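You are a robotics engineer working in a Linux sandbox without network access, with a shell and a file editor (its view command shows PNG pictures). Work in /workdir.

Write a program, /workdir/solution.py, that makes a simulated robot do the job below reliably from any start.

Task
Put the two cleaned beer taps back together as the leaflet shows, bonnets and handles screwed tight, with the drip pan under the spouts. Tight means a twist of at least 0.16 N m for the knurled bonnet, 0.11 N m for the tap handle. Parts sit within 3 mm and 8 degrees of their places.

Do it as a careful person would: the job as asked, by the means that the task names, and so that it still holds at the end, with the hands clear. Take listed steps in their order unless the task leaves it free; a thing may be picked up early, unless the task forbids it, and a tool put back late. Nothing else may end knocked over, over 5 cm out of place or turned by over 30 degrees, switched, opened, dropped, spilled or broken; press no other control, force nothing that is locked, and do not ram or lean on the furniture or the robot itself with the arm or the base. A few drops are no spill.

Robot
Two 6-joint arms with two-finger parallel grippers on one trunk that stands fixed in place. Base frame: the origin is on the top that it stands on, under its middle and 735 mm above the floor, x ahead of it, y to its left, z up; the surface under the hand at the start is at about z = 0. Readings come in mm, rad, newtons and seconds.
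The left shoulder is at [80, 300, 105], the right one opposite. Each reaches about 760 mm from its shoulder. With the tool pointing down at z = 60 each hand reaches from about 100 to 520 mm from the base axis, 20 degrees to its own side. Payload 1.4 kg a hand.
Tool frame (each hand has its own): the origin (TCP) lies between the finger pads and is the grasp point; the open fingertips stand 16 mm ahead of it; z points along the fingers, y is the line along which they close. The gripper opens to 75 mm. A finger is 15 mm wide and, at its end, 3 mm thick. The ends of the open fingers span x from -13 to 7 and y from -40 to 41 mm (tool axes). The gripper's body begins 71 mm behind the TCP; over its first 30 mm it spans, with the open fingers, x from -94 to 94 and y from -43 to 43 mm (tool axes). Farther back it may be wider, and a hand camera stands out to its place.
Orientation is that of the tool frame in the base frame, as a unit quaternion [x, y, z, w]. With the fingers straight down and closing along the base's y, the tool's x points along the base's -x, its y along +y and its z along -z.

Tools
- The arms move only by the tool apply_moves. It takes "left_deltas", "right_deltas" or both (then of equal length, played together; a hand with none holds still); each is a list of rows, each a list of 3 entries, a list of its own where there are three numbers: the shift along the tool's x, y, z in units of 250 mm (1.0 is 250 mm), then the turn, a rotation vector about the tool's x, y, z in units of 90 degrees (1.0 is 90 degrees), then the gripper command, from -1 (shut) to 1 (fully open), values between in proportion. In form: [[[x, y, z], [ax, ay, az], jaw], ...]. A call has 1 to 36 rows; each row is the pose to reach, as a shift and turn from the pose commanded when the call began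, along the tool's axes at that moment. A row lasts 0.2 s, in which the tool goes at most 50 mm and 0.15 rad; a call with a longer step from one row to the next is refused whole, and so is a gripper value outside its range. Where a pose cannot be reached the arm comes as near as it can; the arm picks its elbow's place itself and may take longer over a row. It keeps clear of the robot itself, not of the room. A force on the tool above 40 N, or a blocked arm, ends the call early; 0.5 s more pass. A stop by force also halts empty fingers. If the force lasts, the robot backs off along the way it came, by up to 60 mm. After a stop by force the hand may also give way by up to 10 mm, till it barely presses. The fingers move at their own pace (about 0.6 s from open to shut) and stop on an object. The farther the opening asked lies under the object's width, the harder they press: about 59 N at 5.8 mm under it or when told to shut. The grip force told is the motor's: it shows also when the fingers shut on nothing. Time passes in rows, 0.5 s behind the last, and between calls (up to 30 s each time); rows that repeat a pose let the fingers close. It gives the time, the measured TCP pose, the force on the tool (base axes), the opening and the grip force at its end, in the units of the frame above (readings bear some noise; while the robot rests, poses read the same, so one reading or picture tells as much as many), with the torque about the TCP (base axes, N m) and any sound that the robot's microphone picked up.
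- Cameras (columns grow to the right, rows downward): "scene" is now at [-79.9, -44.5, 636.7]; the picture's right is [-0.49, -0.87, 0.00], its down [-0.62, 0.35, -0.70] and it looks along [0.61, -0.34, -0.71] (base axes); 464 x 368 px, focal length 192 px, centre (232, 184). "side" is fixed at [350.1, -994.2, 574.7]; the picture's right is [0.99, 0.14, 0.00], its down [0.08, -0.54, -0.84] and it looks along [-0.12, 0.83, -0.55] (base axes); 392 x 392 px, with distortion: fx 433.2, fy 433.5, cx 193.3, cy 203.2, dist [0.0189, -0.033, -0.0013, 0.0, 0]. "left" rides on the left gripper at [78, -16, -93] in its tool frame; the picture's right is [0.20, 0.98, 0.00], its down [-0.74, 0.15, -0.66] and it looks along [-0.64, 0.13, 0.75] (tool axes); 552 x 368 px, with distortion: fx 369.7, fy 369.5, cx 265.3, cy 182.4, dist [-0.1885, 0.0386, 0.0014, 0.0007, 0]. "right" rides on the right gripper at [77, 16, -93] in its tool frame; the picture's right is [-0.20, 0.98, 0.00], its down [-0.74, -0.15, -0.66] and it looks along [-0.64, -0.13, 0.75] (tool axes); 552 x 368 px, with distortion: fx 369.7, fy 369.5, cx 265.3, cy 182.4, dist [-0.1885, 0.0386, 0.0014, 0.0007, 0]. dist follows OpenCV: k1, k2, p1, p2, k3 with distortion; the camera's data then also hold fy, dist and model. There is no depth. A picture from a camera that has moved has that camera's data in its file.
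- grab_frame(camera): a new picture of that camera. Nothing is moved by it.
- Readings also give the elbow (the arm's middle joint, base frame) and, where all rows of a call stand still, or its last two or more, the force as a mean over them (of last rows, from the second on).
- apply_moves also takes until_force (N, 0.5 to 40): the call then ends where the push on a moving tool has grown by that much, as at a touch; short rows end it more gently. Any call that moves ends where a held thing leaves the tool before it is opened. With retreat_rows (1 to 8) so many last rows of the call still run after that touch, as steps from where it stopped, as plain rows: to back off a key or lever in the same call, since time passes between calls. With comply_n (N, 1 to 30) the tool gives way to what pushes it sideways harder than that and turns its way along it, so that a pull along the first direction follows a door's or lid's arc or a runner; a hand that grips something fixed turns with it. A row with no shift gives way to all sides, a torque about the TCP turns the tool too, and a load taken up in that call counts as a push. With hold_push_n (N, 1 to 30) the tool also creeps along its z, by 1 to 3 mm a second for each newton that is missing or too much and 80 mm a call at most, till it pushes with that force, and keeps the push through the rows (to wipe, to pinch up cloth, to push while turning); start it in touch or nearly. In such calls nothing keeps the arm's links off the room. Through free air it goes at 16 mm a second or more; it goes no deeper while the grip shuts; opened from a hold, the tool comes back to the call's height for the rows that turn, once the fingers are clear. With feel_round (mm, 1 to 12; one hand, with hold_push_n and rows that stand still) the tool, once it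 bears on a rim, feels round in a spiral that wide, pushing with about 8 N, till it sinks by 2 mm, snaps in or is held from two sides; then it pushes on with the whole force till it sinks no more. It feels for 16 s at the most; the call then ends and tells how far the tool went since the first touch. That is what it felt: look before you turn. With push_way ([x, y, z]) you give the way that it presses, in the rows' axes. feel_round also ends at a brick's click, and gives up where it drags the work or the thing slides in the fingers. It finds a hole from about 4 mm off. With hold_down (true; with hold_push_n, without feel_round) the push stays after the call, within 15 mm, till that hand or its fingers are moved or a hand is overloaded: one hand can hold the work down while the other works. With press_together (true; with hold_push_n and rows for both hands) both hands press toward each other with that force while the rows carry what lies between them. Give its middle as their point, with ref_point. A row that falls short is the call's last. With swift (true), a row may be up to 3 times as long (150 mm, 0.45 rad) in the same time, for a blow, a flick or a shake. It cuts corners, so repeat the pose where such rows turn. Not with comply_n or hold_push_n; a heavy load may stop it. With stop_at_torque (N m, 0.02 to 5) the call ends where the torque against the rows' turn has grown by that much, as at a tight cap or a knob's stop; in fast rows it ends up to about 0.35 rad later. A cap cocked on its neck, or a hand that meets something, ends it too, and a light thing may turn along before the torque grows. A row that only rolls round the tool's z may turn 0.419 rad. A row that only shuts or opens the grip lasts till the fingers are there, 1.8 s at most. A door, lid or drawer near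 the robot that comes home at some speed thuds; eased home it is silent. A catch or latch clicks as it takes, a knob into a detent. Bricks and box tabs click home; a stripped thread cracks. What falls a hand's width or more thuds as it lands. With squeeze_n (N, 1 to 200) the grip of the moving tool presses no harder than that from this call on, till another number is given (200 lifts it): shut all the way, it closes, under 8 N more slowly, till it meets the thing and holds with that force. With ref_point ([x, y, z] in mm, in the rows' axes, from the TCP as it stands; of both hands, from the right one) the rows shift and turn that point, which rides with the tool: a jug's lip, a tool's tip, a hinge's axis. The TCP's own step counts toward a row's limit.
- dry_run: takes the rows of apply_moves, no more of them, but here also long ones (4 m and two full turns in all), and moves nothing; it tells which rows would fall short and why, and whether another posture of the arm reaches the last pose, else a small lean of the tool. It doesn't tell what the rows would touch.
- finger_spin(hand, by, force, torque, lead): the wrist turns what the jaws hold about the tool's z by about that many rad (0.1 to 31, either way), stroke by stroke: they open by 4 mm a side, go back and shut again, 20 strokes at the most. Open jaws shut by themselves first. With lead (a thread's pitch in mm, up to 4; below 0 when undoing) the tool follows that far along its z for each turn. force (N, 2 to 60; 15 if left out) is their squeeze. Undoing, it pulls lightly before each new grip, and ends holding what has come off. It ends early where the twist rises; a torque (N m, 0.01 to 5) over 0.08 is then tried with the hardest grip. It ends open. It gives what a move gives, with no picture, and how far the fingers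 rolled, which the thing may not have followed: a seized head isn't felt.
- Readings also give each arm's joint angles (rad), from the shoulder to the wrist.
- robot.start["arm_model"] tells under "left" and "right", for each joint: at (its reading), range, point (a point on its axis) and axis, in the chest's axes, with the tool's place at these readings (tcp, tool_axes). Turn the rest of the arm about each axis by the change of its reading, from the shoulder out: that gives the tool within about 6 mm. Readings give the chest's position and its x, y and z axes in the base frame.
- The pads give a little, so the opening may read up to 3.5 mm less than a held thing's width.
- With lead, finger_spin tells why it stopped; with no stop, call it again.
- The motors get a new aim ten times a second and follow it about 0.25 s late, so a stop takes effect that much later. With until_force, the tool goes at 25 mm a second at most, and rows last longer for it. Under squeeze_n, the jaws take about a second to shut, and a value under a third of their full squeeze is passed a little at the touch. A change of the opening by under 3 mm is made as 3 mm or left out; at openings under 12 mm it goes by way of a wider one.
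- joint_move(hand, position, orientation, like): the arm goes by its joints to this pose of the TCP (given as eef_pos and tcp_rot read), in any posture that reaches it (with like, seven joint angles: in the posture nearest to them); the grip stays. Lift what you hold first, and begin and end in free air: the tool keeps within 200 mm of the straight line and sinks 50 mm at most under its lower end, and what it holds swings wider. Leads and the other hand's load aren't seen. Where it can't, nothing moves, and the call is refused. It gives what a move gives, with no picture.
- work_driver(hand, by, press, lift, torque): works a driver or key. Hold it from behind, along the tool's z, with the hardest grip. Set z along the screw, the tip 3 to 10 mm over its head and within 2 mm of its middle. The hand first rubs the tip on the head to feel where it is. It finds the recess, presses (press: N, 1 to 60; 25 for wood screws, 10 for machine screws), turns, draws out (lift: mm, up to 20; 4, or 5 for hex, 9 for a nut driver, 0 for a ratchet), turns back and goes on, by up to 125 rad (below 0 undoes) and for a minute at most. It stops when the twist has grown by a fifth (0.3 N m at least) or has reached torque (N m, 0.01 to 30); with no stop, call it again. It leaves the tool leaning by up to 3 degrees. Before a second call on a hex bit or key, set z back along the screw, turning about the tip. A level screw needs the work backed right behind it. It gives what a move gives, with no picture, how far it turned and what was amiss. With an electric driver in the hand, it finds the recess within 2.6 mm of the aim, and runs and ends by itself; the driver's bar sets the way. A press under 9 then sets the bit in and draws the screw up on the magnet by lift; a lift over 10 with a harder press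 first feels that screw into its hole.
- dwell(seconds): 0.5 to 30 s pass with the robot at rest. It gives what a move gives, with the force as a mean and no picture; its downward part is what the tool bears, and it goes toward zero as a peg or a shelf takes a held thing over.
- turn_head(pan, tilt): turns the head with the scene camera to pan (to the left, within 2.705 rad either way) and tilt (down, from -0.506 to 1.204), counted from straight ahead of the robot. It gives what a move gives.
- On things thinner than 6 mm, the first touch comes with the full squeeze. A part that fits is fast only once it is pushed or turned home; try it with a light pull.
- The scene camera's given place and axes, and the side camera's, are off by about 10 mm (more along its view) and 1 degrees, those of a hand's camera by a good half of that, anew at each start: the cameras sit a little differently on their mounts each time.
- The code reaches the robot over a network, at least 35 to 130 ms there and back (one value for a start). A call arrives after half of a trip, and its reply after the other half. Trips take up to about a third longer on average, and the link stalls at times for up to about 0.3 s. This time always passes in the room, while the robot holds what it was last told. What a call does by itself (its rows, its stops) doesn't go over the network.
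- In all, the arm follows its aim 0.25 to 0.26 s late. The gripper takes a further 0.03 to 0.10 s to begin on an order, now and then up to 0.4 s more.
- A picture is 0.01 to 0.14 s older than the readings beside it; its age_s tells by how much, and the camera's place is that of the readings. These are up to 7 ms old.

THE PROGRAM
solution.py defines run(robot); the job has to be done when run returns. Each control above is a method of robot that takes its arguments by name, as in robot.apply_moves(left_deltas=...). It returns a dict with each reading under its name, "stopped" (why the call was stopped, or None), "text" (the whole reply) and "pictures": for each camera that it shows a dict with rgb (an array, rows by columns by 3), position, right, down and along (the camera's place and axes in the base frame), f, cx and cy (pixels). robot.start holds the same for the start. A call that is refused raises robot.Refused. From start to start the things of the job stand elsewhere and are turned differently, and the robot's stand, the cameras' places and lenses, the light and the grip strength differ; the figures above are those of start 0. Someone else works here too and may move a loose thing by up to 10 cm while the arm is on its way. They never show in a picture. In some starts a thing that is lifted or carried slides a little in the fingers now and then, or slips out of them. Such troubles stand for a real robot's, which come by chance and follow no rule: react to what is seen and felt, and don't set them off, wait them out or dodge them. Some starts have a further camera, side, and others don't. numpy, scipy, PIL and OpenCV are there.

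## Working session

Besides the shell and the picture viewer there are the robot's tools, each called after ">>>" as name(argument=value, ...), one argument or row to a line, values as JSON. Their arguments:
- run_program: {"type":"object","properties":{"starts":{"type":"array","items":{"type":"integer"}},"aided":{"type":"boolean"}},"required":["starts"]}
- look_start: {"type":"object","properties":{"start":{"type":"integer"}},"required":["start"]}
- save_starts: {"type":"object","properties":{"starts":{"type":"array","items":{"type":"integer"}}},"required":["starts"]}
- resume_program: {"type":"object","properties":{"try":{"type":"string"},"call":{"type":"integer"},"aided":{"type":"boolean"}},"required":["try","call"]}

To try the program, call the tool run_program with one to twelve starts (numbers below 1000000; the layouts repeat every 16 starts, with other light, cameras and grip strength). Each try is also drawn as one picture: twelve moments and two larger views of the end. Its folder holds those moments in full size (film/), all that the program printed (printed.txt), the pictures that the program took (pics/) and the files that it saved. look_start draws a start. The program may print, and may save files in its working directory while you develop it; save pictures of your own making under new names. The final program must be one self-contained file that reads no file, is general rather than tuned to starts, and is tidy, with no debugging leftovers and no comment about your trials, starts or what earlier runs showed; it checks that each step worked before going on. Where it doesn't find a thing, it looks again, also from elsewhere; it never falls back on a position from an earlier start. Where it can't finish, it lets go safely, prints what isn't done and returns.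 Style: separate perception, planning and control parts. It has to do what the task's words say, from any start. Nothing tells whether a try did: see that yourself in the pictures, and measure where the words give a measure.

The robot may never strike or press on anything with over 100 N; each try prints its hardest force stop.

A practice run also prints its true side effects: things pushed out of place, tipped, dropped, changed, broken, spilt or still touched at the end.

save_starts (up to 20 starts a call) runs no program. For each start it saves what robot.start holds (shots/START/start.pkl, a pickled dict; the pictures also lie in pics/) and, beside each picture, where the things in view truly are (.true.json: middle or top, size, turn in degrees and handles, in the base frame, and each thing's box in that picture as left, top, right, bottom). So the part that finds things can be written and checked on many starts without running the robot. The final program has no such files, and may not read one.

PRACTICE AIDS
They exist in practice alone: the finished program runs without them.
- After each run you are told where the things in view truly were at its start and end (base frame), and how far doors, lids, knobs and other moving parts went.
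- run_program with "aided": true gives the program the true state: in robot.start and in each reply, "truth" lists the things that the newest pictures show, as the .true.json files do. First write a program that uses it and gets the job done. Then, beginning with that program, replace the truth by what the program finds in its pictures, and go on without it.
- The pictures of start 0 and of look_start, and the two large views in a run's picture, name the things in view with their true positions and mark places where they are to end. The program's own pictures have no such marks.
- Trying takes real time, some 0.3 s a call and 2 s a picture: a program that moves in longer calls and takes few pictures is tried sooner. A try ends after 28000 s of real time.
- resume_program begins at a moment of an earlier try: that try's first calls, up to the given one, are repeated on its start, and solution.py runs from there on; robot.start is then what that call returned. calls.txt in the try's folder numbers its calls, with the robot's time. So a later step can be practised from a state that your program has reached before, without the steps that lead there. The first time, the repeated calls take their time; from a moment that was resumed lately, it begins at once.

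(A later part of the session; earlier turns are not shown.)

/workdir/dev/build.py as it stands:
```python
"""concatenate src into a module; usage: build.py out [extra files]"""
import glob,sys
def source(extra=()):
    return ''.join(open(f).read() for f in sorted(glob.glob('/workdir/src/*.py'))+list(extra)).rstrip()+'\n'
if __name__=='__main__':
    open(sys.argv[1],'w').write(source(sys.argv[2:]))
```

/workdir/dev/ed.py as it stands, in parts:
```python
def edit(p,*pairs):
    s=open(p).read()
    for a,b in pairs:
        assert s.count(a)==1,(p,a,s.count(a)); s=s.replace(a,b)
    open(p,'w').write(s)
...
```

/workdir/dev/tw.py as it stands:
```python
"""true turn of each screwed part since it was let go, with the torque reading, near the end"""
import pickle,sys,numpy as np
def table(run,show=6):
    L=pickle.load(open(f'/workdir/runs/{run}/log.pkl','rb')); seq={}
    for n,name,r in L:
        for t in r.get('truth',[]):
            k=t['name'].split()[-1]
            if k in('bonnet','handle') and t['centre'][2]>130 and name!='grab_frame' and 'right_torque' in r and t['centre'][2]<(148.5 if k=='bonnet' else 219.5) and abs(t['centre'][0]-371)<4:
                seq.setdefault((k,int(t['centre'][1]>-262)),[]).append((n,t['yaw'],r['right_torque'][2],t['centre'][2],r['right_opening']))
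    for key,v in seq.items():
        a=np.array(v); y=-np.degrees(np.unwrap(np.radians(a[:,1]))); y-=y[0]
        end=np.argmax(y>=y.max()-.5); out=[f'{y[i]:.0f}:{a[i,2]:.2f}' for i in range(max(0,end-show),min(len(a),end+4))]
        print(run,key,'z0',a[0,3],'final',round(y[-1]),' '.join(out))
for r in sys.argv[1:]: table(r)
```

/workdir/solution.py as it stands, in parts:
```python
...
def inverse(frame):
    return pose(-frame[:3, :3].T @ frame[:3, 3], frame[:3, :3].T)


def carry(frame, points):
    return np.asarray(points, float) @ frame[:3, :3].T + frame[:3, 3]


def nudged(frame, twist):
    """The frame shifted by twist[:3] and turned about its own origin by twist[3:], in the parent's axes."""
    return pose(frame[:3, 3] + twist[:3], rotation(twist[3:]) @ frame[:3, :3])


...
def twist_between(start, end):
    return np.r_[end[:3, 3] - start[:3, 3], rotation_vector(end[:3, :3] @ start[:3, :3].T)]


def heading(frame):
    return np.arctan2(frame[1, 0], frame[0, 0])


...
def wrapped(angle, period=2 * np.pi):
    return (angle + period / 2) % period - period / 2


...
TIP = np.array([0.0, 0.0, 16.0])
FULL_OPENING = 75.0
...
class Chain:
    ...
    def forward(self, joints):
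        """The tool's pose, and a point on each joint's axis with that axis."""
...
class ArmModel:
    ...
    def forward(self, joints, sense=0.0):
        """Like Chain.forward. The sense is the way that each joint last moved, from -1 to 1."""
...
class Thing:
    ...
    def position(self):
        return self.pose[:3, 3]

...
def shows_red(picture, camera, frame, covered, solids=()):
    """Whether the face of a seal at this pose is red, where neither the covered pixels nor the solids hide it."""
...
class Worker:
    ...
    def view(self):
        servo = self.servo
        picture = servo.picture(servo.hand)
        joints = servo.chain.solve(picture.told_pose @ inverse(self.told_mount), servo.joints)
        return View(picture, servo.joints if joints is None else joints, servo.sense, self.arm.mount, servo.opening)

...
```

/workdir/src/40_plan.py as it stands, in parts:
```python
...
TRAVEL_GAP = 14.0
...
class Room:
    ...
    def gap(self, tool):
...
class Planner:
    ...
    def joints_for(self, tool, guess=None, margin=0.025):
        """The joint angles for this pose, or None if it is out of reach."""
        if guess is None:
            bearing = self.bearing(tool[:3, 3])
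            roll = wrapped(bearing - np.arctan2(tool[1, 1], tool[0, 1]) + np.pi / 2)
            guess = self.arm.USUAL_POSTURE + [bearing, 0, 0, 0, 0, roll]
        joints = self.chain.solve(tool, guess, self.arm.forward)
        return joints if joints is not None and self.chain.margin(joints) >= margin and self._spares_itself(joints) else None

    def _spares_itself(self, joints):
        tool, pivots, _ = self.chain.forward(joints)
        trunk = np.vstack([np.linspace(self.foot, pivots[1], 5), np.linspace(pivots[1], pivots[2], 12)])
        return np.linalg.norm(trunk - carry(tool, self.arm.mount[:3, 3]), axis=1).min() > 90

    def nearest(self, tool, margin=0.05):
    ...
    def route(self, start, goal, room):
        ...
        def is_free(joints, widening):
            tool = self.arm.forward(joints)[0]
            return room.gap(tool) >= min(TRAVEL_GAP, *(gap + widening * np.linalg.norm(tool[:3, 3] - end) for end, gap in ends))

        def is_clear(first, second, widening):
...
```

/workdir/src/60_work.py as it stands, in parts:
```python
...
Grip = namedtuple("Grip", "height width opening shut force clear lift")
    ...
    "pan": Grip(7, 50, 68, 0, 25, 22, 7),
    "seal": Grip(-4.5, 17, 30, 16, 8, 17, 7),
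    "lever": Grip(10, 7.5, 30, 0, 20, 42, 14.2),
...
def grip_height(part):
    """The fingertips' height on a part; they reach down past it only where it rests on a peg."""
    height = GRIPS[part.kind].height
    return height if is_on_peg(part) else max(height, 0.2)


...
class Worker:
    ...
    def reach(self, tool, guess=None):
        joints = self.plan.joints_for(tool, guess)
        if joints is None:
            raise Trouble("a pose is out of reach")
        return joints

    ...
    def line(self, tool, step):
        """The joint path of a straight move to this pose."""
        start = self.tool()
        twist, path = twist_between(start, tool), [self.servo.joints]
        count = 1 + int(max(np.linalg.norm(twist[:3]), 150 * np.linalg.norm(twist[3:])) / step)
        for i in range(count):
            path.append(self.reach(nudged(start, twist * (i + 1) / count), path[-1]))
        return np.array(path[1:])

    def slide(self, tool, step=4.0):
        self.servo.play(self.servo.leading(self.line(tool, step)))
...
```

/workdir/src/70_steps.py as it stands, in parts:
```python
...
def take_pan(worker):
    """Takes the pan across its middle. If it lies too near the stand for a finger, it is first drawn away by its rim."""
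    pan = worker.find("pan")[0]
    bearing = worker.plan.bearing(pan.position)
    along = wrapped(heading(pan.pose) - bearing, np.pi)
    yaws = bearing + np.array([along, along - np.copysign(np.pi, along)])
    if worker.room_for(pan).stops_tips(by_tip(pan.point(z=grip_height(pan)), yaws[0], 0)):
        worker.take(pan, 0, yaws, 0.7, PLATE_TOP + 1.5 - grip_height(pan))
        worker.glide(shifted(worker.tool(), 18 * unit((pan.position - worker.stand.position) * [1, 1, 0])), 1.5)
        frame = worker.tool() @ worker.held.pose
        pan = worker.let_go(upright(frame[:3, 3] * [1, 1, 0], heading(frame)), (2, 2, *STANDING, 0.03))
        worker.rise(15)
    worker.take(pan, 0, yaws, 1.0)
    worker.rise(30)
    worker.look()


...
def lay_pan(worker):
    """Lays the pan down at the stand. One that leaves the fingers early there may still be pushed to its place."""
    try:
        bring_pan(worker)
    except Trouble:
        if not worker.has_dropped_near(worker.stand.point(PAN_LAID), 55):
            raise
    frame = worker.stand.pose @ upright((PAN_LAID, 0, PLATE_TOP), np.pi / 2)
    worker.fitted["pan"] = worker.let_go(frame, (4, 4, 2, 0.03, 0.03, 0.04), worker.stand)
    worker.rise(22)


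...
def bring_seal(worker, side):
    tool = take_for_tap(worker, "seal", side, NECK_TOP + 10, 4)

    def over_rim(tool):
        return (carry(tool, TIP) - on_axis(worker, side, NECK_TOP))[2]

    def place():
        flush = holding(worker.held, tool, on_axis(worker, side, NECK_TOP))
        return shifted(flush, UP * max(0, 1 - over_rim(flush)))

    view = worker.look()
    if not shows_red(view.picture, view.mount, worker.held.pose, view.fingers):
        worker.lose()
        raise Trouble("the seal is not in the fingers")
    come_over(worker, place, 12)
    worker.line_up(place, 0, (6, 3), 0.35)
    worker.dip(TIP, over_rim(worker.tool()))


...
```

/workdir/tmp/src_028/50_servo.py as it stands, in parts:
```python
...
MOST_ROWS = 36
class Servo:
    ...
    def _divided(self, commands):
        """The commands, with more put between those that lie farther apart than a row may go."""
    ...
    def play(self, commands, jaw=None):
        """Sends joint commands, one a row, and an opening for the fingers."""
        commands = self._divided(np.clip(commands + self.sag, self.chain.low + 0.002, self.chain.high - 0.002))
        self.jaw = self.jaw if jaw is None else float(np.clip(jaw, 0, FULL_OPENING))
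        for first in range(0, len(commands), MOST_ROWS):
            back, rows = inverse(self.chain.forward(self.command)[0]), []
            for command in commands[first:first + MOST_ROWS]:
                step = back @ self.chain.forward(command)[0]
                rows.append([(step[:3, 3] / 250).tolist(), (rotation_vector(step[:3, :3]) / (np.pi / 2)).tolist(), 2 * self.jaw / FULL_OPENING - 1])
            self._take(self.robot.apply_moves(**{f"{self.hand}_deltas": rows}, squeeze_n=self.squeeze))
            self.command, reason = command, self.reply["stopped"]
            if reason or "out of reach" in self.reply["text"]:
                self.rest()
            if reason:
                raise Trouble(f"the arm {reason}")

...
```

View /workdir/tmp/m.png

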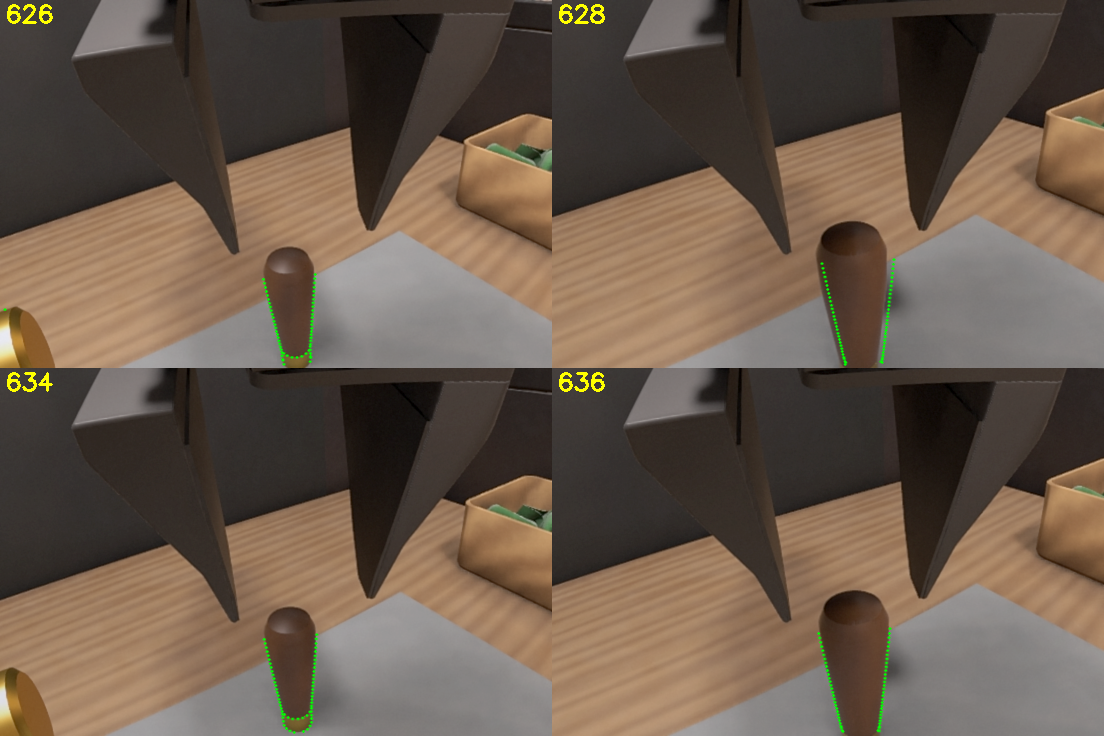

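```bash
cd /workdir && export PYTHONPATH=$PYTHONPATH:dev && cp -r src tmp/src_030 && python - <<'E'
from ed import *
edit('src/50_servo.py',
('''        commands = self._divided(np.clip(commands + self.sag, self.chain.low + 0.002, self.chain.high - 0.002))
        self.jaw = self.jaw if jaw is None else float(np.clip(jaw, 0, FULL_OPENING))
        for first in range(0, len(commands), MOST_ROWS):
            back, rows = inverse(self.chain.forward(self.command)[0]), []
            for command in commands[first:first + MOST_ROWS]:
''','''        commands = np.clip(commands + self.sag, self.chain.low + 0.002, self.chain.high - 0.002)
        self.jaw = self.jaw if jaw is None else float(np.clip(jaw, 0, FULL_OPENING))
        while len(commands):
            commands, back, rows = self._divided(commands), inverse(self.chain.forward(self.command)[0]), []
            for command in commands[:MOST_ROWS]:
'''),
('''            self.command, reason = command, self.reply["stopped"]
''','''            self.command, commands, reason = command, commands[MOST_ROWS:], self.reply["stopped"]
'''))
edit('src/40_plan.py',
('''and self._spares_itself(joints) else None

    def _spares_itself(self, joints):
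        tool, pivots, _ = self.chain.forward(joints)
        trunk = np.vstack([np.linspace(self.foot, pivots[1], 5), np.linspace(pivots[1], pivots[2], 12)])
        return np.linalg.norm(trunk - carry(tool, self.arm.mount[:3, 3]), axis=1).min() > 90
''','''and self._off_itself(joints) > 90 else None

    def _off_itself(self, joints):
        """How far the hand camera keeps from the arm's foot and upper link."""
        tool, pivots, _ = self.chain.forward(joints)
        trunk = np.vstack([np.linspace(self.foot, pivots[1], 5), np.linspace(pivots[1], pivots[2], 12)])
        return np.linalg.norm(trunk - carry(tool, self.arm.mount[:3, 3]), axis=1).min()
'''),
('''            return room.gap(tool) >= min(TRAVEL_GAP, *(gap + widening * np.linalg.norm(tool[:3, 3] - end) for end, gap in ends))
''','''            least = min(TRAVEL_GAP, *(gap + widening * np.linalg.norm(tool[:3, 3] - end) for end, gap in ends))
            return room.gap(tool) >= least and self._off_itself(joints) >= min(82, self._off_itself(start))
'''))
edit('src/60_work.py',
('Grip(-4.5, 17, 30, 16, 8, 17, 7)','Grip(-4.5, 17, 30, 14, 8, 17, 7)'),
('max(height, 0.2)','max(height, -0.3)'),
('''        start = self.tool()
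        twist, path = twist_between(start, tool), [self.servo.joints]
        count = 1 + int(max(np.linalg.norm(twist[:3]), 150 * np.linalg.norm(twist[3:])) / step)
        for i in range(count):
            path.append(self.reach(nudged(start, twist * (i + 1) / count), path[-1]))
        return np.array(path[1:])
''','''        start = self.tool()
        twist, path = twist_between(start, tool), [self.servo.joints]
        count = 1 + int(max(np.linalg.norm(twist[:3]), 150 * np.linalg.norm(twist[3:])) / step)
        for i in range(1, count):
            joints = self.plan.joints_for(nudged(start, twist * i / count), path[-1])
            path.append(path[-1] if joints is None else joints)
        return np.array(path[1:] + [self.reach(tool, path[-1])])
'''))
edit('src/70_steps.py',
('''    along = wrapped(heading(pan.pose) - bearing, np.pi)
''','''    along = wrapped(heading(pan.pose) - bearing - 0.4, np.pi) + 0.4
'''))
edit('src/80_job.py',
('''        except Trouble:
            if not tries_left:''','''        except (Trouble, worker.servo.robot.Refused):
            if not tries_left:'''))
E
cat dev/fake.py; python dev/build.py solution.py dev/harness.py
```

```text
"""kinematic dry run of solution.py's main from a checkpoint (no pictures)"""
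import sys,pickle,os,numpy as np
os.makedirs('/workdir/tmp/fake',exist_ok=True); os.chdir('/workdir/tmp/fake'); sys.path.insert(0,'/workdir')
import solution as M
from scipy.spatial.transform import Rotation
class Fake:
    Refused=Exception
    def __init__(s): s.start={}; s.t=0
    def apply_moves(s,right_deltas,**k):
        S=W.servo; T0=S.chain.forward(S.command)[0]; last=T0; q=S.command
        for r in right_deltas:
            T=T0@M.pose(np.array(r[0])*250,M.rotation(np.array(r[1])*np.pi/2)); d=M.twist_between(last,T); assert np.linalg.norm(d[:3])<50 and np.linalg.norm(d[3:])<.15,d; last=T
        q=S.chain.solve(T,q); q=np.clip(S.joints,q-M.FRICTION,q+M.FRICTION) if np.abs(q-S.joints).max()>.03 else q; T=S.chain.forward(q)[0]; s.t+=.2*len(right_deltas)+.5; o=(r[2]+1)*37.5
        return {'text':'','stopped':None,'clock':s.t,'right_eef_pos':T[:3,3],'right_tcp_rot':Rotation.from_matrix(T[:3,:3]).as_quat(),'right_joint angles':np.insert(q,2,0),'right_opening':o if o>1 else 17,'right_finger_force':0,'right_ft_force':np.zeros(3),'right_torque':np.zeros(3)}
M.REC=M.Rec(Fake()); W=M.restore(sys.argv[1],sys.argv[2]); W.riders=getattr(W,'riders',[]); W.held=getattr(W,'held',None); W.servo.chain.high[2]=M.ELBOW_LIMIT
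M.Worker.look=lambda w,*a:None; M.tongue_scores=lambda v,m,l,y:np.cos(2*(y-TY.pop(0))); TY=[1.57]*3+[0]*99
w=W; exec(sys.argv[3],dict(vars(M),w=W)); print('ok',M.REC.n,M.REC.clock)
```

```bash
cd /workdir && export PYTHONPATH=$PYTHONPATH:dev && python - <<'E'
from ed import *
edit('src/70_steps.py',
('''    if not shows_red(view.picture, view.mount, worker.held.pose, view.fingers):''','''    if worker.held.position[2] > TIP[2] + 5 or not shows_red(view.picture, view.mount, worker.held.pose, view.fingers):'''))
E
python dev/build.py solution.py dev/harness.py && python dev/fake.py 030_start28 pan "
pan=w.world.of_kind('pan')[0]
Thing.shows=lambda s:True
import copy
for x,y,yaw in [(247,-270,1.5),(247,-270,1.7),(247,-270,1.0),(240,-250,2.2),(250,-350,0.6),(250,-400,-0.9),(350,-570,0)]:
    w.held=None
    for p in w.world.of_kind('pan'): w.world.remove(p)
    w.fitted={}
    w.world.add(Thing('pan',upright((x,y,0),yaw)),(1,1,.1,.01,.01,.01))
    try:
        n=REC.n; lay_pan(w); print(x,y,yaw,'ok',REC.n-n,round(wrapped(heading(w.taken_with)+np.pi),2))
    except Trouble as e: print(x,y,yaw,e); w.held=None; w.rise(40)
"
```

```text
247 -270 1.5 ok 16 -1.64
247 -270 1.7 ok 17 -1.44
247 -270 1.0 there is no room for the hand
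240 -250 2.2 ok 22 -0.94
250 -350 0.6 there is no room for the hand
250 -400 -0.9 ok 21 -0.9
350 -570 0 ok 18 0.0
ok 96 294.9999999999997
```

>>> run_program(
  starts=[49,50,51,52,54,55,56,57,59,61,62,63],
  aided=true,
)

```text
start 49: the program ran to its end; ended at 1779 s after 900 calls; force stops 0; side effects: none; picture: runs/031_start49/film.png
truly, at the start (base frame, mm): tap seal middle [280.0, -100.0, 19.0], turned -90.0 degrees; tap lever middle [355.0, -100.0, 42.0], turned -90.0 degrees; bearing ring middle [280.0, -35.0, 20.0], turned -90.0 degrees; tap seal middle [280.0, -420.0, 19.0], turned -90.0 degrees; tap lever middle [355.0, -420.0, 42.0], turned 0.0 degrees; bearing ring middle [280.0, -485.0, 20.0], turned -90.0 degrees; drip pan middle [350.0, -570.0, 18.0], turned 0.0 degrees; knurled bonnet middle [360.0, -20.0, 19.0], turned -90.0 degrees; tap handle middle [440.0, -60.0, 53.0], turned -90.0 degrees; knurled bonnet middle [360.0, -500.0, 19.0], turned -90.0 degrees; tap handle middle [440.0, -460.0, 53.0], turned -90.0 degrees; wash basket middle [355.0, 302.0, 50.0], turned 0.0 degrees; tap leaflet middle [648.0, 58.0, 133.0], turned -88.0 degrees; tap board middle [350.0, -260.0, 13.0], turned -90.0 degrees; tap stand middle [379.0, -262.0, 77.0], turned -90.0 degrees; small wooden bin middle [425.0, -790.0, 38.0], turned -90.0 degrees
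truly, at the end (base frame, mm): tap seal middle [371.0, -214.0, 132.0], turned -121.0 degrees; tap lever middle [371.0, -214.0, 151.0], turned -91.0 degrees; bearing ring middle [371.0, -214.0, 145.0], turned -126.0 degrees; tap seal middle [371.0, -310.0, 132.0], turned -63.0 degrees; tap lever middle [371.0, -310.0, 151.0], turned -91.0 degrees; bearing ring middle [371.0, -310.0, 145.0], turned -51.0 degrees; drip pan middle [331.0, -261.0, 32.0], turned 90.0 degrees; knurled bonnet middle [371.0, -214.0, 142.0], turned 104.0 degrees; tap handle middle [371.0, -214.0, 213.0], turned -107.0 degrees; knurled bonnet middle [371.0, -310.0, 142.0], turned 166.0 degrees; tap handle middle [371.0, -310.0, 213.0], turned -68.0 degrees; wash basket middle [355.0, 302.0, 50.0], turned 0.0 degrees; tap stand middle [379.0, -262.0, 77.0], turned -90.0 degrees; tap board middle [350.0, -260.0, 13.0], turned -90.0 degrees; tap leaflet middle [648.0, 58.0, 133.0], turned -88.0 degrees
Both taps are put together and the drip pan is in place.
real 3248 cpu 174 calls 900

start 50: the program ran to its end; ended at 1778 s after 987 calls; force stops 0; side effects: none; picture: runs/031_start50/film.png
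truly, at the start (base frame, mm): tap lever middle [354.0, -102.0, 42.0], turned -90.0 degrees; tap seal middle [279.0, -421.0, 19.0], turned -90.0 degrees; tap lever middle [354.0, -422.0, 42.0], turned -1.0 degrees; bearing ring middle [279.0, -486.0, 20.0], turned -90.0 degrees; drip pan middle [349.0, -571.0, 18.0], turned 0.0 degrees; knurled bonnet middle [359.0, -21.0, 19.0], turned -90.0 degrees; tap handle middle [439.0, -62.0, 53.0], turned -90.0 degrees; knurled bonnet middle [359.0, -501.0, 19.0], turned -90.0 degrees; tap handle middle [439.0, -462.0, 53.0], turned -90.0 degrees; wash basket middle [355.0, 302.0, 50.0], turned 0.0 degrees; tap board middle [349.0, -262.0, 13.0], turned -90.0 degrees; tap stand middle [376.0, -269.0, 77.0], turned -90.0 degrees; small wooden bin middle [425.0, -790.0, 38.0], turned -90.0 degrees; tap leaflet middle [656.0, 5.0, 133.0], turned -90.0 degrees
truly, at the end (base frame, mm): tap lever middle [368.0, -221.0, 151.0], turned -89.0 degrees; tap lever middle [367.0, -317.0, 151.0], turned -92.0 degrees; drip pan middle [327.0, -268.0, 32.0], turned 90.0 degrees; knurled bonnet middle [369.0, -221.0, 142.0], turned 102.0 degrees; tap handle middle [368.0, -221.0, 213.0], turned -109.0 degrees; knurled bonnet middle [368.0, -317.0, 142.0], turned 167.0 degrees; tap handle middle [367.0, -317.0, 213.0], turned -70.0 degrees; wash basket middle [355.0, 302.0, 50.0], turned 0.0 degrees; tap stand middle [376.0, -269.0, 77.0], turned -90.0 degrees; tap board middle [349.0, -262.0, 13.0], turned -90.0 degrees; tap leaflet middle [656.0, 5.0, 133.0], turned -90.0 degrees
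Both taps are put together and the drip pan is in place.
real 3567 cpu 161 calls 987

start 51: the program ran to its end; ended at 735 s after 435 calls; force stops 0; side effects: none; picture: runs/031_start51/film.png
truly, at the start (base frame, mm): tap lever middle [355.0, -100.0, 42.0], turned -90.0 degrees; tap seal middle [280.0, -420.0, 19.0], turned -90.0 degrees; tap lever middle [355.0, -420.0, 42.0], turned 0.0 degrees; bearing ring middle [280.0, -485.0, 20.0], turned -90.0 degrees; drip pan middle [350.0, -570.0, 18.0], turned 0.0 degrees; knurled bonnet middle [360.0, -20.0, 19.0], turned -90.0 degrees; tap handle middle [440.0, -60.0, 53.0], turned -90.0 degrees; knurled bonnet middle [360.0, -500.0, 19.0], turned -90.0 degrees; tap handle middle [440.0, -460.0, 53.0], turned -90.0 degrees; wash basket middle [355.0, 302.0, 50.0], turned 0.0 degrees; tap board middle [350.0, -260.0, 13.0], turned -90.0 degrees; tap stand middle [380.0, -260.0, 77.0], turned -90.0 degrees; small wooden bin middle [425.0, -790.0, 38.0], turned -90.0 degrees; tap leaflet middle [656.0, -23.0, 133.0], turned -89.0 degrees
truly, at the end (base frame, mm): tap lever middle [372.0, -212.0, 152.0], turned -87.0 degrees; tap lever middle [372.0, -308.0, 152.0], turned -90.0 degrees; bearing ring middle [280.0, -485.0, 20.0], turned -90.0 degrees; drip pan middle [331.0, -261.0, 32.0], turned 90.0 degrees; knurled bonnet middle [360.0, -20.0, 19.0], turned -90.0 degrees; tap handle middle [440.0, -60.0, 53.0], turned -90.0 degrees; knurled bonnet middle [360.0, -500.0, 19.0], turned -90.0 degrees; tap handle middle [440.0, -460.0, 53.0], turned -90.0 degrees; wash basket middle [355.0, 302.0, 50.0], turned 0.0 degrees; tap stand middle [380.0, -260.0, 77.0], turned -90.0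 degrees; tap board middle [350.0, -260.0, 13.0], turned -90.0 degrees; tap leaflet middle [656.0, -23.0, 133.0], turned -89.0 degrees
Stopped because a ring was not found. Not done: ring of the right tap, ring of the left tap, bonnet of the right tap, bonnet of the left tap, handle of the right tap, handle of the left tap.
real 1071 cpu 128 calls 435

start 52: the program ran to its end; ended at 1708 s after 907 calls; force stops 0; side effects: none; picture: runs/031_start52/film.png
truly, at the start (base frame, mm): tap seal middle [280.0, -100.0, 19.0], turned -90.0 degrees; tap lever middle [355.0, -100.0, 42.0], turned -90.0 degrees; bearing ring middle [280.0, -35.0, 20.0], turned -90.0 degrees; tap seal middle [280.0, -420.0, 19.0], turned -90.0 degrees; tap lever middle [355.0, -420.0, 42.0], turned 0.0 degrees; bearing ring middle [280.0, -485.0, 20.0], turned -90.0 degrees; drip pan middle [350.0, -570.0, 18.0], turned 0.0 degrees; knurled bonnet middle [360.0, -20.0, 19.0], turned -90.0 degrees; tap handle middle [440.0, -60.0, 53.0], turned -90.0 degrees; knurled bonnet middle [360.0, -500.0, 19.0], turned -90.0 degrees; tap handle middle [440.0, -460.0, 53.0], turned -90.0 degrees; wash basket middle [355.0, 302.0, 50.0], turned 0.0 degrees; tap leaflet middle [629.0, 45.0, 133.0], turned -92.0 degrees; tap board middle [350.0, -260.0, 13.0], turned -90.0 degrees; small wooden bin middle [425.0, -790.0, 38.0], turned -90.0 degrees; tap stand middle [380.0, -260.0, 77.0], turned -90.0 degrees
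truly, at the end (base frame, mm): tap seal middle [372.0, -212.0, 132.0], turned -117.0 degrees; tap lever middle [372.0, -211.0, 151.0], turned -89.0 degrees; bearing ring middle [372.0, -212.0, 145.0], turned -126.0 degrees; tap seal middle [371.0, -307.0, 132.0], turned -64.0 degrees; tap lever middle [372.0, -307.0, 151.0], turned 93.0 degrees; bearing ring middle [372.0, -308.0, 145.0], turned -51.0 degrees; drip pan middle [332.0, -259.0, 32.0], turned 90.0 degrees; knurled bonnet middle [372.0, -212.0, 142.0], turned 107.0 degrees; tap handle middle [372.0, -211.0, 213.0], turned -106.0 degrees; knurled bonnet middle [372.0, -308.0, 142.0], turned 167.0 degrees; tap handle middle [372.0, -307.0, 213.0], turned -69.0 degrees; wash basket middle [355.0, 302.0, 50.0], turned 0.0 degrees; tap stand middle [380.0, -260.0, 77.0], turned -90.0 degrees; tap board middle [350.0, -260.0, 13.0], turned -90.0 degrees; tap leaflet middle [629.0, 45.0, 133.0], turned -92.0 degrees
Both taps are put together and the drip pan is in place.
real 3146 cpu 168 calls 907

start 54: the program ran to its end; ended at 1701 s after 908 calls; force stops 0; side effects: none; picture: runs/031_start54/film.png
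truly, at the start (base frame, mm): tap lever middle [355.0, -100.0, 42.0], turned -90.0 degrees; tap seal middle [280.0, -420.0, 19.0], turned -90.0 degrees; tap lever middle [355.0, -420.0, 42.0], turned 0.0 degrees; bearing ring middle [280.0, -485.0, 20.0], turned -90.0 degrees; drip pan middle [350.0, -570.0, 18.0], turned 0.0 degrees; knurled bonnet middle [360.0, -20.0, 19.0], turned -90.0 degrees; tap handle middle [440.0, -60.0, 53.0], turned -90.0 degrees; knurled bonnet middle [360.0, -500.0, 19.0], turned -90.0 degrees; tap handle middle [440.0, -460.0, 53.0], turned -90.0 degrees; wash basket middle [355.0, 302.0, 50.0], turned 0.0 degrees; tap leaflet middle [628.0, 8.0, 133.0], turned -91.0 degrees; tap board middle [350.0, -260.0, 13.0], turned -90.0 degrees; tap stand middle [380.0, -260.0, 77.0], turned -90.0 degrees; small wooden bin middle [425.0, -790.0, 38.0], turned -90.0 degrees
truly, at the end (base frame, mm): tap lever middle [372.0, -212.0, 151.0], turned -89.0 degrees; tap lever middle [372.0, -308.0, 151.0], turned 91.0 degrees; drip pan middle [332.0, -261.0, 32.0], turned 90.0 degrees; knurled bonnet middle [372.0, -212.0, 142.0], turned 106.0 degrees; tap handle middle [372.0, -212.0, 213.0], turned -107.0 degrees; knurled bonnet middle [372.0, -308.0, 142.0], turned 167.0 degrees; tap handle middle [372.0, -308.0, 213.0], turned -69.0 degrees; wash basket middle [355.0, 302.0, 50.0], turned 0.0 degrees; tap stand middle [380.0, -260.0, 77.0], turned -90.0 degrees; tap board middle [350.0, -260.0, 13.0], turned -90.0 degrees; tap leaflet middle [628.0, 8.0, 133.0], turned -91.0 degrees
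Both taps are put together and the drip pan is in place.
real 3166 cpu 182 calls 908

start 55: the program ran to its end; ended at 1737 s after 911 calls; force stops 0; side effects: none; picture: runs/031_start55/film.png
truly, at the start (base frame, mm): tap lever middle [355.0, -100.0, 42.0], turned -90.0 degrees; tap seal middle [280.0, -420.0, 19.0], turned -90.0 degrees; tap lever middle [355.0, -420.0, 42.0], turned 0.0 degrees; bearing ring middle [280.0, -485.0, 20.0], turned -90.0 degrees; drip pan middle [350.0, -570.0, 18.0], turned 0.0 degrees; knurled bonnet middle [360.0, -20.0, 19.0], turned -90.0 degrees; tap handle middle [440.0, -60.0, 53.0], turned -90.0 degrees; knurled bonnet middle [360.0, -500.0, 19.0], turned -90.0 degrees; tap handle middle [440.0, -460.0, 53.0], turned -90.0 degrees; wash basket middle [355.0, 302.0, 50.0], turned 0.0 degrees; tap board middle [350.0, -260.0, 13.0], turned -90.0 degrees; tap leaflet middle [636.0, 2.0, 133.0], turned -90.0 degrees; small wooden bin middle [425.0, -790.0, 38.0], turned -90.0 degrees; tap stand middle [379.0, -262.0, 77.0], turned -90.0 degrees
truly, at the end (base frame, mm): tap lever middle [371.0, -214.0, 151.0], turned -88.0 degrees; tap lever middle [370.0, -309.0, 151.0], turned 88.0 degrees; drip pan middle [331.0, -261.0, 32.0], turned 90.0 degrees; knurled bonnet middle [371.0, -214.0, 142.0], turned 108.0 degrees; tap handle middle [371.0, -214.0, 213.0], turned -107.0 degrees; knurled bonnet middle [371.0, -310.0, 142.0], turned 169.0 degrees; tap handle middle [370.0, -309.0, 213.0], turned -70.0 degrees; wash basket middle [355.0, 302.0, 50.0], turned 0.0 degrees; tap stand middle [379.0, -262.0, 77.0], turned -90.0 degrees; tap board middle [350.0, -260.0, 13.0], turned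 -90.0 degrees; tap leaflet middle [636.0, 2.0, 133.0], turned -90.0 degrees
Both taps are put together and the drip pan is in place.
real 3270 cpu 173 calls 911

start 56: the program ran to its end; ended at 1823 s after 973 calls; force stops 0; side effects: none; picture: runs/031_start56/film.png
truly, at the start (base frame, mm): tap seal middle [280.0, -100.0, 19.0], turned -90.0 degrees; tap lever middle [355.0, -100.0, 42.0], turned -90.0 degrees; bearing ring middle [280.0, -35.0, 20.0], turned -90.0 degrees; tap seal middle [280.0, -420.0, 19.0], turned -90.0 degrees; tap lever middle [355.0, -420.0, 42.0], turned 0.0 degrees; bearing ring middle [280.0, -485.0, 20.0], turned -90.0 degrees; drip pan middle [350.0, -570.0, 18.0], turned 0.0 degrees; knurled bonnet middle [360.0, -20.0, 19.0], turned -90.0 degrees; tap handle middle [440.0, -60.0, 53.0], turned -90.0 degrees; knurled bonnet middle [360.0, -500.0, 19.0], turned -90.0 degrees; tap handle middle [440.0, -460.0, 53.0], turned -90.0 degrees; wash basket middle [355.0, 302.0, 50.0], turned 0.0 degrees; tap leaflet middle [636.0, 128.0, 133.0], turned -90.0 degrees; tap board middle [350.0, -260.0, 13.0], turned -90.0 degrees; small wooden bin middle [425.0, -790.0, 38.0], turned -90.0 degrees; tap stand middle [380.0, -260.0, 77.0], turned -90.0 degrees
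truly, at the end (base frame, mm): tap seal middle [372.0, -212.0, 132.0], turned -116.0 degrees; tap lever middle [372.0, -212.0, 151.0], turned -89.0 degrees; bearing ring middle [372.0, -212.0, 145.0], turned -126.0 degrees; tap seal middle [372.0, -307.0, 132.0], turned -65.0 degrees; tap lever middle [372.0, -308.0, 151.0], turned 90.0 degrees; bearing ring middle [372.0, -307.0, 145.0], turned -55.0 degrees; drip pan middle [331.0, -258.0, 32.0], turned 90.0 degrees; knurled bonnet middle [372.0, -212.0, 142.0], turned 106.0 degrees; tap handle middle [372.0, -212.0, 213.0], turned -108.0 degrees; knurled bonnet middle [372.0, -308.0, 142.0], turned 166.0 degrees; tap handle middle [372.0, -308.0, 213.0], turned -69.0 degrees; wash basket middle [355.0, 302.0, 50.0], turned 0.0 degrees; tap stand middle [380.0, -260.0, 77.0], turned -90.0 degrees; tap board middle [350.0, -260.0, 13.0], turned -90.0 degrees; tap leaflet middle [636.0, 128.0, 133.0], turned -90.0 degrees
Both taps are put together and the drip pan is in place.
real 3437 cpu 184 calls 973

start 57: the simulator could not run this start; take another

start 59: the program ran to its end; ended at 1705 s after 912 calls; force stops 0; side effects: none; picture: runs/031_start59/film.png
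truly, at the start (base frame, mm): tap seal middle [280.0, -100.0, 19.0], turned -90.0 degrees; tap lever middle [355.0, -100.0, 42.0], turned -90.0 degrees; bearing ring middle [280.0, -35.0, 20.0], turned -90.0 degrees; tap seal middle [280.0, -420.0, 19.0], turned -90.0 degrees; tap lever middle [355.0, -420.0, 42.0], turned 0.0 degrees; bearing ring middle [280.0, -485.0, 20.0], turned -90.0 degrees; drip pan middle [350.0, -570.0, 18.0], turned 0.0 degrees; knurled bonnet middle [360.0, -20.0, 19.0], turned -90.0 degrees; tap handle middle [440.0, -60.0, 53.0], turned -90.0 degrees; knurled bonnet middle [360.0, -500.0, 19.0], turned -90.0 degrees; tap handle middle [440.0, -460.0, 53.0], turned -90.0 degrees; wash basket middle [355.0, 302.0, 50.0], turned 0.0 degrees; tap leaflet middle [642.0, 47.0, 133.0], turned -86.0 degrees; tap board middle [350.0, -260.0, 13.0], turned -90.0 degrees; tap stand middle [380.0, -260.0, 77.0], turned -90.0 degrees; small wooden bin middle [425.0, -790.0, 38.0], turned -90.0 degrees
truly, at the end (base frame, mm): tap seal middle [372.0, -212.0, 132.0], turned -118.0 degrees; bearing ring middle [372.0, -212.0, 145.0], turned -126.0 degrees; tap seal middle [372.0, -308.0, 132.0], turned -62.0 degrees; tap lever middle [372.0, -308.0, 151.0], turned -91.0 degrees; bearing ring middle [372.0, -308.0, 145.0], turned -51.0 degrees; drip pan middle [331.0, -260.0, 32.0], turned 90.0 degrees; knurled bonnet middle [372.0, -212.0, 142.0], turned 101.0 degrees; tap handle middle [372.0, -212.0, 213.0], turned -107.0 degrees; knurled bonnet middle [372.0, -308.0, 142.0], turned 172.0 degrees; tap handle middle [372.0, -308.0, 213.0], turned -68.0 degrees; wash basket middle [355.0, 302.0, 50.0], turned 0.0 degrees; tap stand middle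 [380.0, -260.0, 77.0], turned -90.0 degrees; tap board middle [350.0, -260.0, 13.0], turned -90.0 degrees; tap leaflet middle [642.0, 47.0, 133.0], turned -86.0 degrees
Both taps are put together and the drip pan is in place.
real 3286 cpu 177 calls 912

start 61: the program ran to its end; ended at 2824 s after 1743 calls; force stops 0; side effects: none; picture: runs/031_start61/film.png
truly, at the start (base frame, mm): tap lever middle [355.0, -100.0, 42.0], turned -90.0 degrees; bearing ring middle [280.0, -35.0, 20.0], turned -90.0 degrees; tap seal middle [280.0, -420.0, 19.0], turned -90.0 degrees; tap lever middle [355.0, -420.0, 42.0], turned 0.0 degrees; bearing ring middle [280.0, -485.0, 20.0], turned -90.0 degrees; drip pan middle [350.0, -570.0, 18.0], turned 0.0 degrees; knurled bonnet middle [360.0, -20.0, 19.0], turned -90.0 degrees; tap handle middle [440.0, -60.0, 53.0], turned -90.0 degrees; knurled bonnet middle [360.0, -500.0, 19.0], turned -90.0 degrees; tap handle middle [440.0, -460.0, 53.0], turned -90.0 degrees; wash basket middle [355.0, 302.0, 50.0], turned 0.0 degrees; tap leaflet middle [621.0, 25.0, 133.0], turned -91.0 degrees; tap board middle [350.0, -260.0, 13.0], turned -90.0 degrees; tap stand middle [380.0, -261.0, 77.0], turned -90.0 degrees; small wooden bin middle [425.0, -790.0, 38.0], turned -90.0 degrees
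truly, at the end (base frame, mm): tap lever middle [370.0, -212.0, 151.0], turned -92.0 degrees; bearing ring middle [370.0, -212.0, 145.0], turned -131.0 degrees; tap lever middle [368.0, -308.0, 151.0], turned 87.0 degrees; bearing ring middle [369.0, -308.0, 145.0], turned -49.0 degrees; drip pan middle [330.0, -259.0, 32.0], turned 89.0 degrees; knurled bonnet middle [371.0, -212.0, 142.0], turned 89.0 degrees; tap handle middle [439.0, -60.0, 53.0], turned -90.0 degrees; knurled bonnet middle [369.0, -308.0, 142.0], turned 168.0 degrees; tap handle middle [438.0, -460.0, 53.0], turned -90.0 degrees; wash basket middle [355.0, 302.0, 50.0], turned 0.0 degrees; tap stand middle [378.0, -260.0, 77.0], turned -91.0 degrees; tap board middle [349.0, -259.0, 13.0], turned -90.0 degrees; tap leaflet middle [621.0, 25.0, 133.0], turned -91.0 degrees
Stopped because the bonnet did not get tight. Not done: bonnet of the left tap, handle of the right tap, handle of the left tap.
real 7541 cpu 183 calls 1743

start 62: the program ran to its end; ended at 1668 s after 923 calls; force stops 0; side effects: none; picture: runs/031_start62/film.png
truly, at the start (base frame, mm): tap lever middle [355.0, -100.0, 42.0], turned -90.0 degrees; bearing ring middle [280.0, -35.0, 20.0], turned -90.0 degrees; tap seal middle [280.0, -420.0, 19.0], turned -90.0 degrees; tap lever middle [355.0, -420.0, 42.0], turned 0.0 degrees; bearing ring middle [280.0, -485.0, 20.0], turned -90.0 degrees; drip pan middle [350.0, -570.0, 18.0], turned 0.0 degrees; knurled bonnet middle [360.0, -20.0, 19.0], turned -90.0 degrees; tap handle middle [440.0, -60.0, 53.0], turned -90.0 degrees; knurled bonnet middle [360.0, -500.0, 19.0], turned -90.0 degrees; tap handle middle [440.0, -460.0, 53.0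], turned -90.0 degrees; wash basket middle [355.0, 302.0, 50.0], turned 0.0 degrees; tap leaflet middle [627.0, 73.0, 133.0], turned -89.0 degrees; small wooden bin middle [425.0, -790.0, 38.0], turned -90.0 degrees; tap board middle [350.0, -260.0, 13.0], turned -90.0 degrees; tap stand middle [380.0, -260.0, 77.0], turned -90.0 degrees
truly, at the end (base frame, mm): tap lever middle [372.0, -212.0, 151.0], turned -89.0 degrees; bearing ring middle [372.0, -212.0, 145.0], turned -124.0 degrees; tap lever middle [372.0, -308.0, 151.0], turned -88.0 degrees; drip pan middle [332.0, -260.0, 32.0], turned 90.0 degrees; knurled bonnet middle [372.0, -212.0, 142.0], turned 104.0 degrees; tap handle middle [372.0, -212.0, 213.0], turned -106.0 degrees; knurled bonnet middle [372.0, -308.0, 142.0], turned 166.0 degrees; tap handle middle [372.0, -308.0, 213.0], turned -70.0 degrees; wash basket middle [355.0, 302.0, 50.0], turned 0.0 degrees; tap stand middle [380.0, -260.0, 77.0], turned -90.0 degrees; tap board middle [350.0, -260.0, 13.0], turned -90.0 degrees; tap leaflet middle [627.0, 73.0, 133.0], turned -89.0 degrees
Both taps are put together and the drip pan is in place.
real 3126 cpu 170 calls 923

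start 63: the program ran to its end; ended at 1791 s after 928 calls; force stops 0; side effects: none; picture: runs/031_start63/film.png
truly, at the start (base frame, mm): tap seal middle [280.0, -420.0, 19.0], turned -90.0 degrees; tap lever middle [355.0, -420.0, 42.0], turned 0.0 degrees; bearing ring middle [280.0, -485.0, 20.0], turned -90.0 degrees; drip pan middle [350.0, -570.0, 18.0], turned 0.0 degrees; knurled bonnet middle [360.0, -20.0, 19.0], turned -90.0 degrees; tap handle middle [440.0, -60.0, 53.0], turned -90.0 degrees; knurled bonnet middle [360.0, -500.0, 19.0], turned -90.0 degrees; tap handle middle [440.0, -460.0, 53.0], turned -90.0 degrees; wash basket middle [355.0, 302.0, 50.0], turned 0.0 degrees; tap leaflet middle [634.0, 125.0, 133.0], turned -90.0 degrees; tap board middle [350.0, -260.0, 13.0], turned -90.0 degrees; tap stand middle [380.0, -260.0, 77.0], turned -90.0 degrees; small wooden bin middle [425.0, -790.0, 38.0], turned -90.0 degrees
truly, at the end (base frame, mm): tap lever middle [371.0, -308.0, 151.0], turned -92.0 degrees; drip pan middle [332.0, -259.0, 32.0], turned 90.0 degrees; knurled bonnet middle [372.0, -212.0, 142.0], turned 103.0 degrees; tap handle middle [372.0, -212.0, 213.0], turned -106.0 degrees; knurled bonnet middle [372.0, -308.0, 142.0], turned 167.0 degrees; tap handle middle [371.0, -308.0, 213.0], turned -68.0 degrees; wash basket middle [355.0, 302.0, 50.0], turned 0.0 degrees; tap stand middle [380.0, -260.0, 77.0], turned -90.0 degrees; tap board middle [350.0, -260.0, 13.0], turned -90.0 degrees; tap leaflet middle [634.0, 125.0, 133.0], turned -90.0 degrees
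Both taps are put together and the drip pan is in place.
real 3409 cpu 168 calls 928
```

```bash
cd /workdir && export PYTHONPATH=$PYTHONPATH:dev && python dev/ev.py 031 | cut -c1-220; python dev/tw.py $(ls runs | grep ^031) | cut -c1-200
```

```text
031_start49 [255] seal at [370, -214, 132] tilt 1
031_start50 
031_start51 [312] T: a ring was not found
031_start52 
031_start54 [47] !! apply_moves ['stopped in row 13 (right hand): the held thing left the tool; the commanded pose is now the measured one']; [47] pan at [353, -577, 18] tilt 0; [48] T: the arm stopped in row 13 (right h
031_start55 
031_start56 [463] !! apply_moves ['stopped in row 5 (right hand): the held thing left the tool; the commanded pose is now the measured one']; [463] bonnet at [370, -52, 19] tilt 0; [464] T: the arm stopped in row 5 (righ
031_start59 
031_start61 [675] T: the bonnet did not get tight; [1365] !! apply_moves ['stopped in row 5 (right hand): the held thing left the tool; the commanded pose is now the measured one']; [1366] T: the arm stopped in row 5 (ri
031_start62 
031_start63 
031_start49 ('bonnet', 0) z0 147.0 final 1217 1113:-0.04 1113:-0.03 1138:0.11 1165:0.12 1192:0.12 1216:0.52 1217:-0.12 1217:-0.06 1217:0.01 1217:-0.11
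031_start49 ('bonnet', 1) z0 147.0 final 1217 1121:-0.08 1121:0.02 1121:0.03 1146:0.10 1173:0.10 1200:0.15 1217:0.34 1217:0.42 1217:0.48 1217:0.04
031_start49 ('handle', 0) z0 218.0 final 1441 1416:0.13 1423:0.21 1423:0.00 1423:-0.08 1423:0.05 1423:0.02 1442:0.44 1441:-0.11 1441:-0.07 1441:-0.06
031_start49 ('handle', 1) z0 218.0 final 1441 1390:-0.05 1415:0.13 1436:0.26 1437:0.29 1439:0.29 1440:0.33 1441:0.38 1441:0.63 1441:0.13 1441:0.03
031_start50 ('bonnet', 0) z0 147.0 final 1214 1113:0.01 1138:0.11 1165:0.10 1192:0.09 1214:0.43 1214:0.47 1215:0.49 1215:0.09 1215:0.01 1215:-0.02
031_start50 ('bonnet', 1) z0 147.0 final 1218 1217:0.25 1217:0.14 1217:0.05 1217:-0.06 1217:-0.08 1217:0.20 1218:0.24 1218:0.25 1218:0.24 1218:0.20
031_start50 ('handle', 0) z0 218.0 final 385 259:0.06 80:0.14 156:0.11 210:0.09 232:0.12 257:0.12 385:0.12
031_start50 ('handle', 1) z0 218.0 final 1441 1432:0.21 1433:0.32 1435:0.30 1437:0.32 1438:0.30 1439:0.30 1441:0.33 1441:0.56 1441:0.14 1441:0.00
031_start52 ('bonnet', 0) z0 147.0 final 1217 1112:-0.06 1138:0.13 1166:0.11 1192:0.10 1216:0.45 1216:0.49 1217:0.61 1217:0.05 1217:-0.01 1217:0.02
031_start52 ('bonnet', 1) z0 147.0 final 1215 1124:-0.05 1124:-0.02 1124:0.04 1150:0.11 1176:0.12 1204:0.19 1215:0.32 1215:0.40 1215:0.52 1215:0.05
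031_start52 ('handle', 0) z0 218.0 final 1441 1416:0.19 1436:0.30 1436:0.29 1437:0.28 1439:0.29 1440:0.35 1441:0.53 1441:0.09 1441:0.02 1441:-0.03
031_start52 ('handle', 1) z0 218.0 final 1440 1420:0.20 1421:0.09 1421:-0.07 1421:-0.11 1440:0.38 1440:0.42 1441:0.64 1440:0.14 1440:0.02 1440:-0.08
031_start54 ('bonnet', 0) z0 147.0 final 1216 1112:0.10 1112:-0.09 1112:0.03 1137:0.09 1164:0.13 1191:0.15 1216:0.52 1216:-0.10 1216:-0.07 1216:-0.03
031_start54 ('bonnet', 1) z0 147.0 final 1215 1122:0.04 1147:0.07 1174:0.11 1201:0.19 1215:0.39 1215:0.33 1216:0.48 1216:-0.07 1216:-0.03 1216:-0.03
031_start54 ('handle', 0) z0 218.0 final 1441 1434:0.34 1435:0.33 1436:0.32 1438:0.28 1439:0.29 1440:0.32 1441:0.45 1441:0.08 1441:0.01 1441:-0.03
031_start54 ('handle', 1) z0 218.0 final 1441 1372:0.11 1399:0.14 1416:0.14 1416:-0.05 1416:-0.08 1416:-0.07 1441:0.37 1441:0.33 1441:0.51 1441:0.08
031_start55 ('bonnet', 0) z0 147.0 final 1214 1113:-0.02 1113:0.03 1113:0.04 1138:0.08 1165:0.09 1192:0.13 1214:0.45 1214:-0.17 1214:-0.08 1214:0.01
031_start55 ('bonnet', 1) z0 147.0 final 1214 1207:0.27 1208:0.30 1209:0.30 1210:0.37 1211:0.36 1213:0.40 1214:0.46 1214:0.08 1214:-0.03 1214:-0.06
031_start55 ('handle', 0) z0 218.0 final 1442 1433:0.32 1435:0.28 1436:0.30 1438:0.31 1439:0.32 1440:0.30 1442:0.39 1442:0.42 1442:0.48 1442:0.06
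031_start55 ('handle', 1) z0 218.0 final 1441 1377:0.13 1404:0.13 1421:0.14 1422:0.10 1422:-0.08 1422:-0.06 1441:0.28 1441:0.40 1441:0.48 1441:0.06
031_start56 ('bonnet', 0) z0 147.0 final 1215 1111:-0.04 1139:0.12 1164:0.09 1193:0.07 1214:0.40 1215:0.47 1216:0.51 1216:0.09 1216:-0.01 1216:0.04
031_start56 ('bonnet', 1) z0 147.0 final 1214 1211:-0.06 1211:0.00 1211:0.03 1211:0.39 1212:0.37 1213:0.40 1214:0.46 1214:0.03 1214:-0.02 1214:0.01
031_start56 ('handle', 0) z0 218.0 final 1441 1433:0.27 1434:0.32 1436:0.28 1437:0.33 1438:0.35 1440:0.30 1441:0.39 1441:0.39 1441:0.41 1441:0.35
031_start56 ('handle', 1) z0 218.0 final 1441 1417:0.14 1418:0.09 1418:-0.09 1418:0.03 1418:-0.07 1440:0.26 1441:0.36 1441:0.43 1441:0.08 1441:0.00
031_start59 ('bonnet', 0) z0 147.0 final 1219 1122:0.08 1122:-0.07 1122:-0.11 1147:0.08 1174:0.11 1201:0.16 1219:0.44 1219:0.35 1219:0.53 1219:0.06
031_start59 ('bonnet', 1) z0 147.0 final 1219 1123:0.08 1123:-0.08 1123:-0.06 1148:0.10 1175:0.11 1202:0.16 1219:0.40 1219:0.38 1219:0.55 1219:0.07
031_start59 ('handle', 0) z0 218.0 final 1441 1433:0.05 1434:0.27 1435:0.27 1436:0.28 1438:0.29 1439:0.30 1441:0.29 1441:0.68 1441:0.34 1441:-0.03
031_start59 ('handle', 1) z0 218.0 final 1442 1397:0.12 1398:0.09 1398:-0.09 1398:0.03 1398:0.03 1423:0.19 1442:0.27 1442:0.32 1442:0.52 1442:0.13
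031_start61 ('bonnet', 0) z0 147.0 final 1215 1112:-0.01 1139:0.11 1165:0.09 1193:0.14 1214:0.44 1214:0.44 1215:0.49 1215:0.03 1215:0.00 1215:0.00
031_start61 ('bonnet', 1) z0 147.0 final 1233 1232:0.33 1232:0.07 1232:-0.06 1232:-0.11 1232:0.38 1232:0.43 1233:0.26 1233:0.24 1233:0.32 1233:0.38
031_start62 ('bonnet', 0) z0 147.0 final 1215 1143:0.13 1169:0.11 1197:0.13 1215:0.47 1215:0.44 1215:0.53 1216:0.10 1216:-0.01 1216:0.04 1216:-0.09
031_start62 ('bonnet', 1) z0 147.0 final 1215 1212:-0.10 1212:-0.01 1212:0.04 1212:0.28 1213:0.40 1214:0.47 1216:0.50 1216:0.06 1216:0.05 1216:-0.05
031_start62 ('handle', 0) z0 218.0 final 1441 1433:0.30 1434:0.32 1436:0.30 1437:0.29 1438:0.32 1440:0.30 1441:0.42 1441:0.46 1441:0.12 1441:0.00
031_start62 ('handle', 1) z0 219.0 final 1440 1422:0.17 1422:0.12 1422:-0.11 1422:-0.08 1438:0.30 1439:0.31 1440:0.31 1440:0.43 1440:0.09 1440:0.01
031_start63 ('bonnet', 0) z0 147.0 final 1216 1138:0.07 1165:0.12 1192:0.14 1216:0.44 1216:0.51 1216:0.56 1217:0.09 1217:0.00 1217:-0.02 1217:-0.08
031_start63 ('bonnet', 1) z0 147.0 final 1219 1219:0.23 1219:0.30 1219:0.35 1219:0.43 1219:0.43 1219:0.42 1220:0.46 1220:0.04 1220:0.00 1220:0.03
031_start63 ('handle', 0) z0 218.0 final 1442 1389:0.07 1414:0.07 1437:0.27 1438:0.27 1439:0.27 1440:0.27 1442:0.30 1442:0.42 1442:0.10 1442:-0.03
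031_start63 ('handle', 1) z0 218.0 final 1441 1384:0.04 1410:0.11 1436:0.31 1438:0.25 1439:0.30 1440:0.27 1441:0.41 1441:0.56 1441:0.14 1441:-0.01
```

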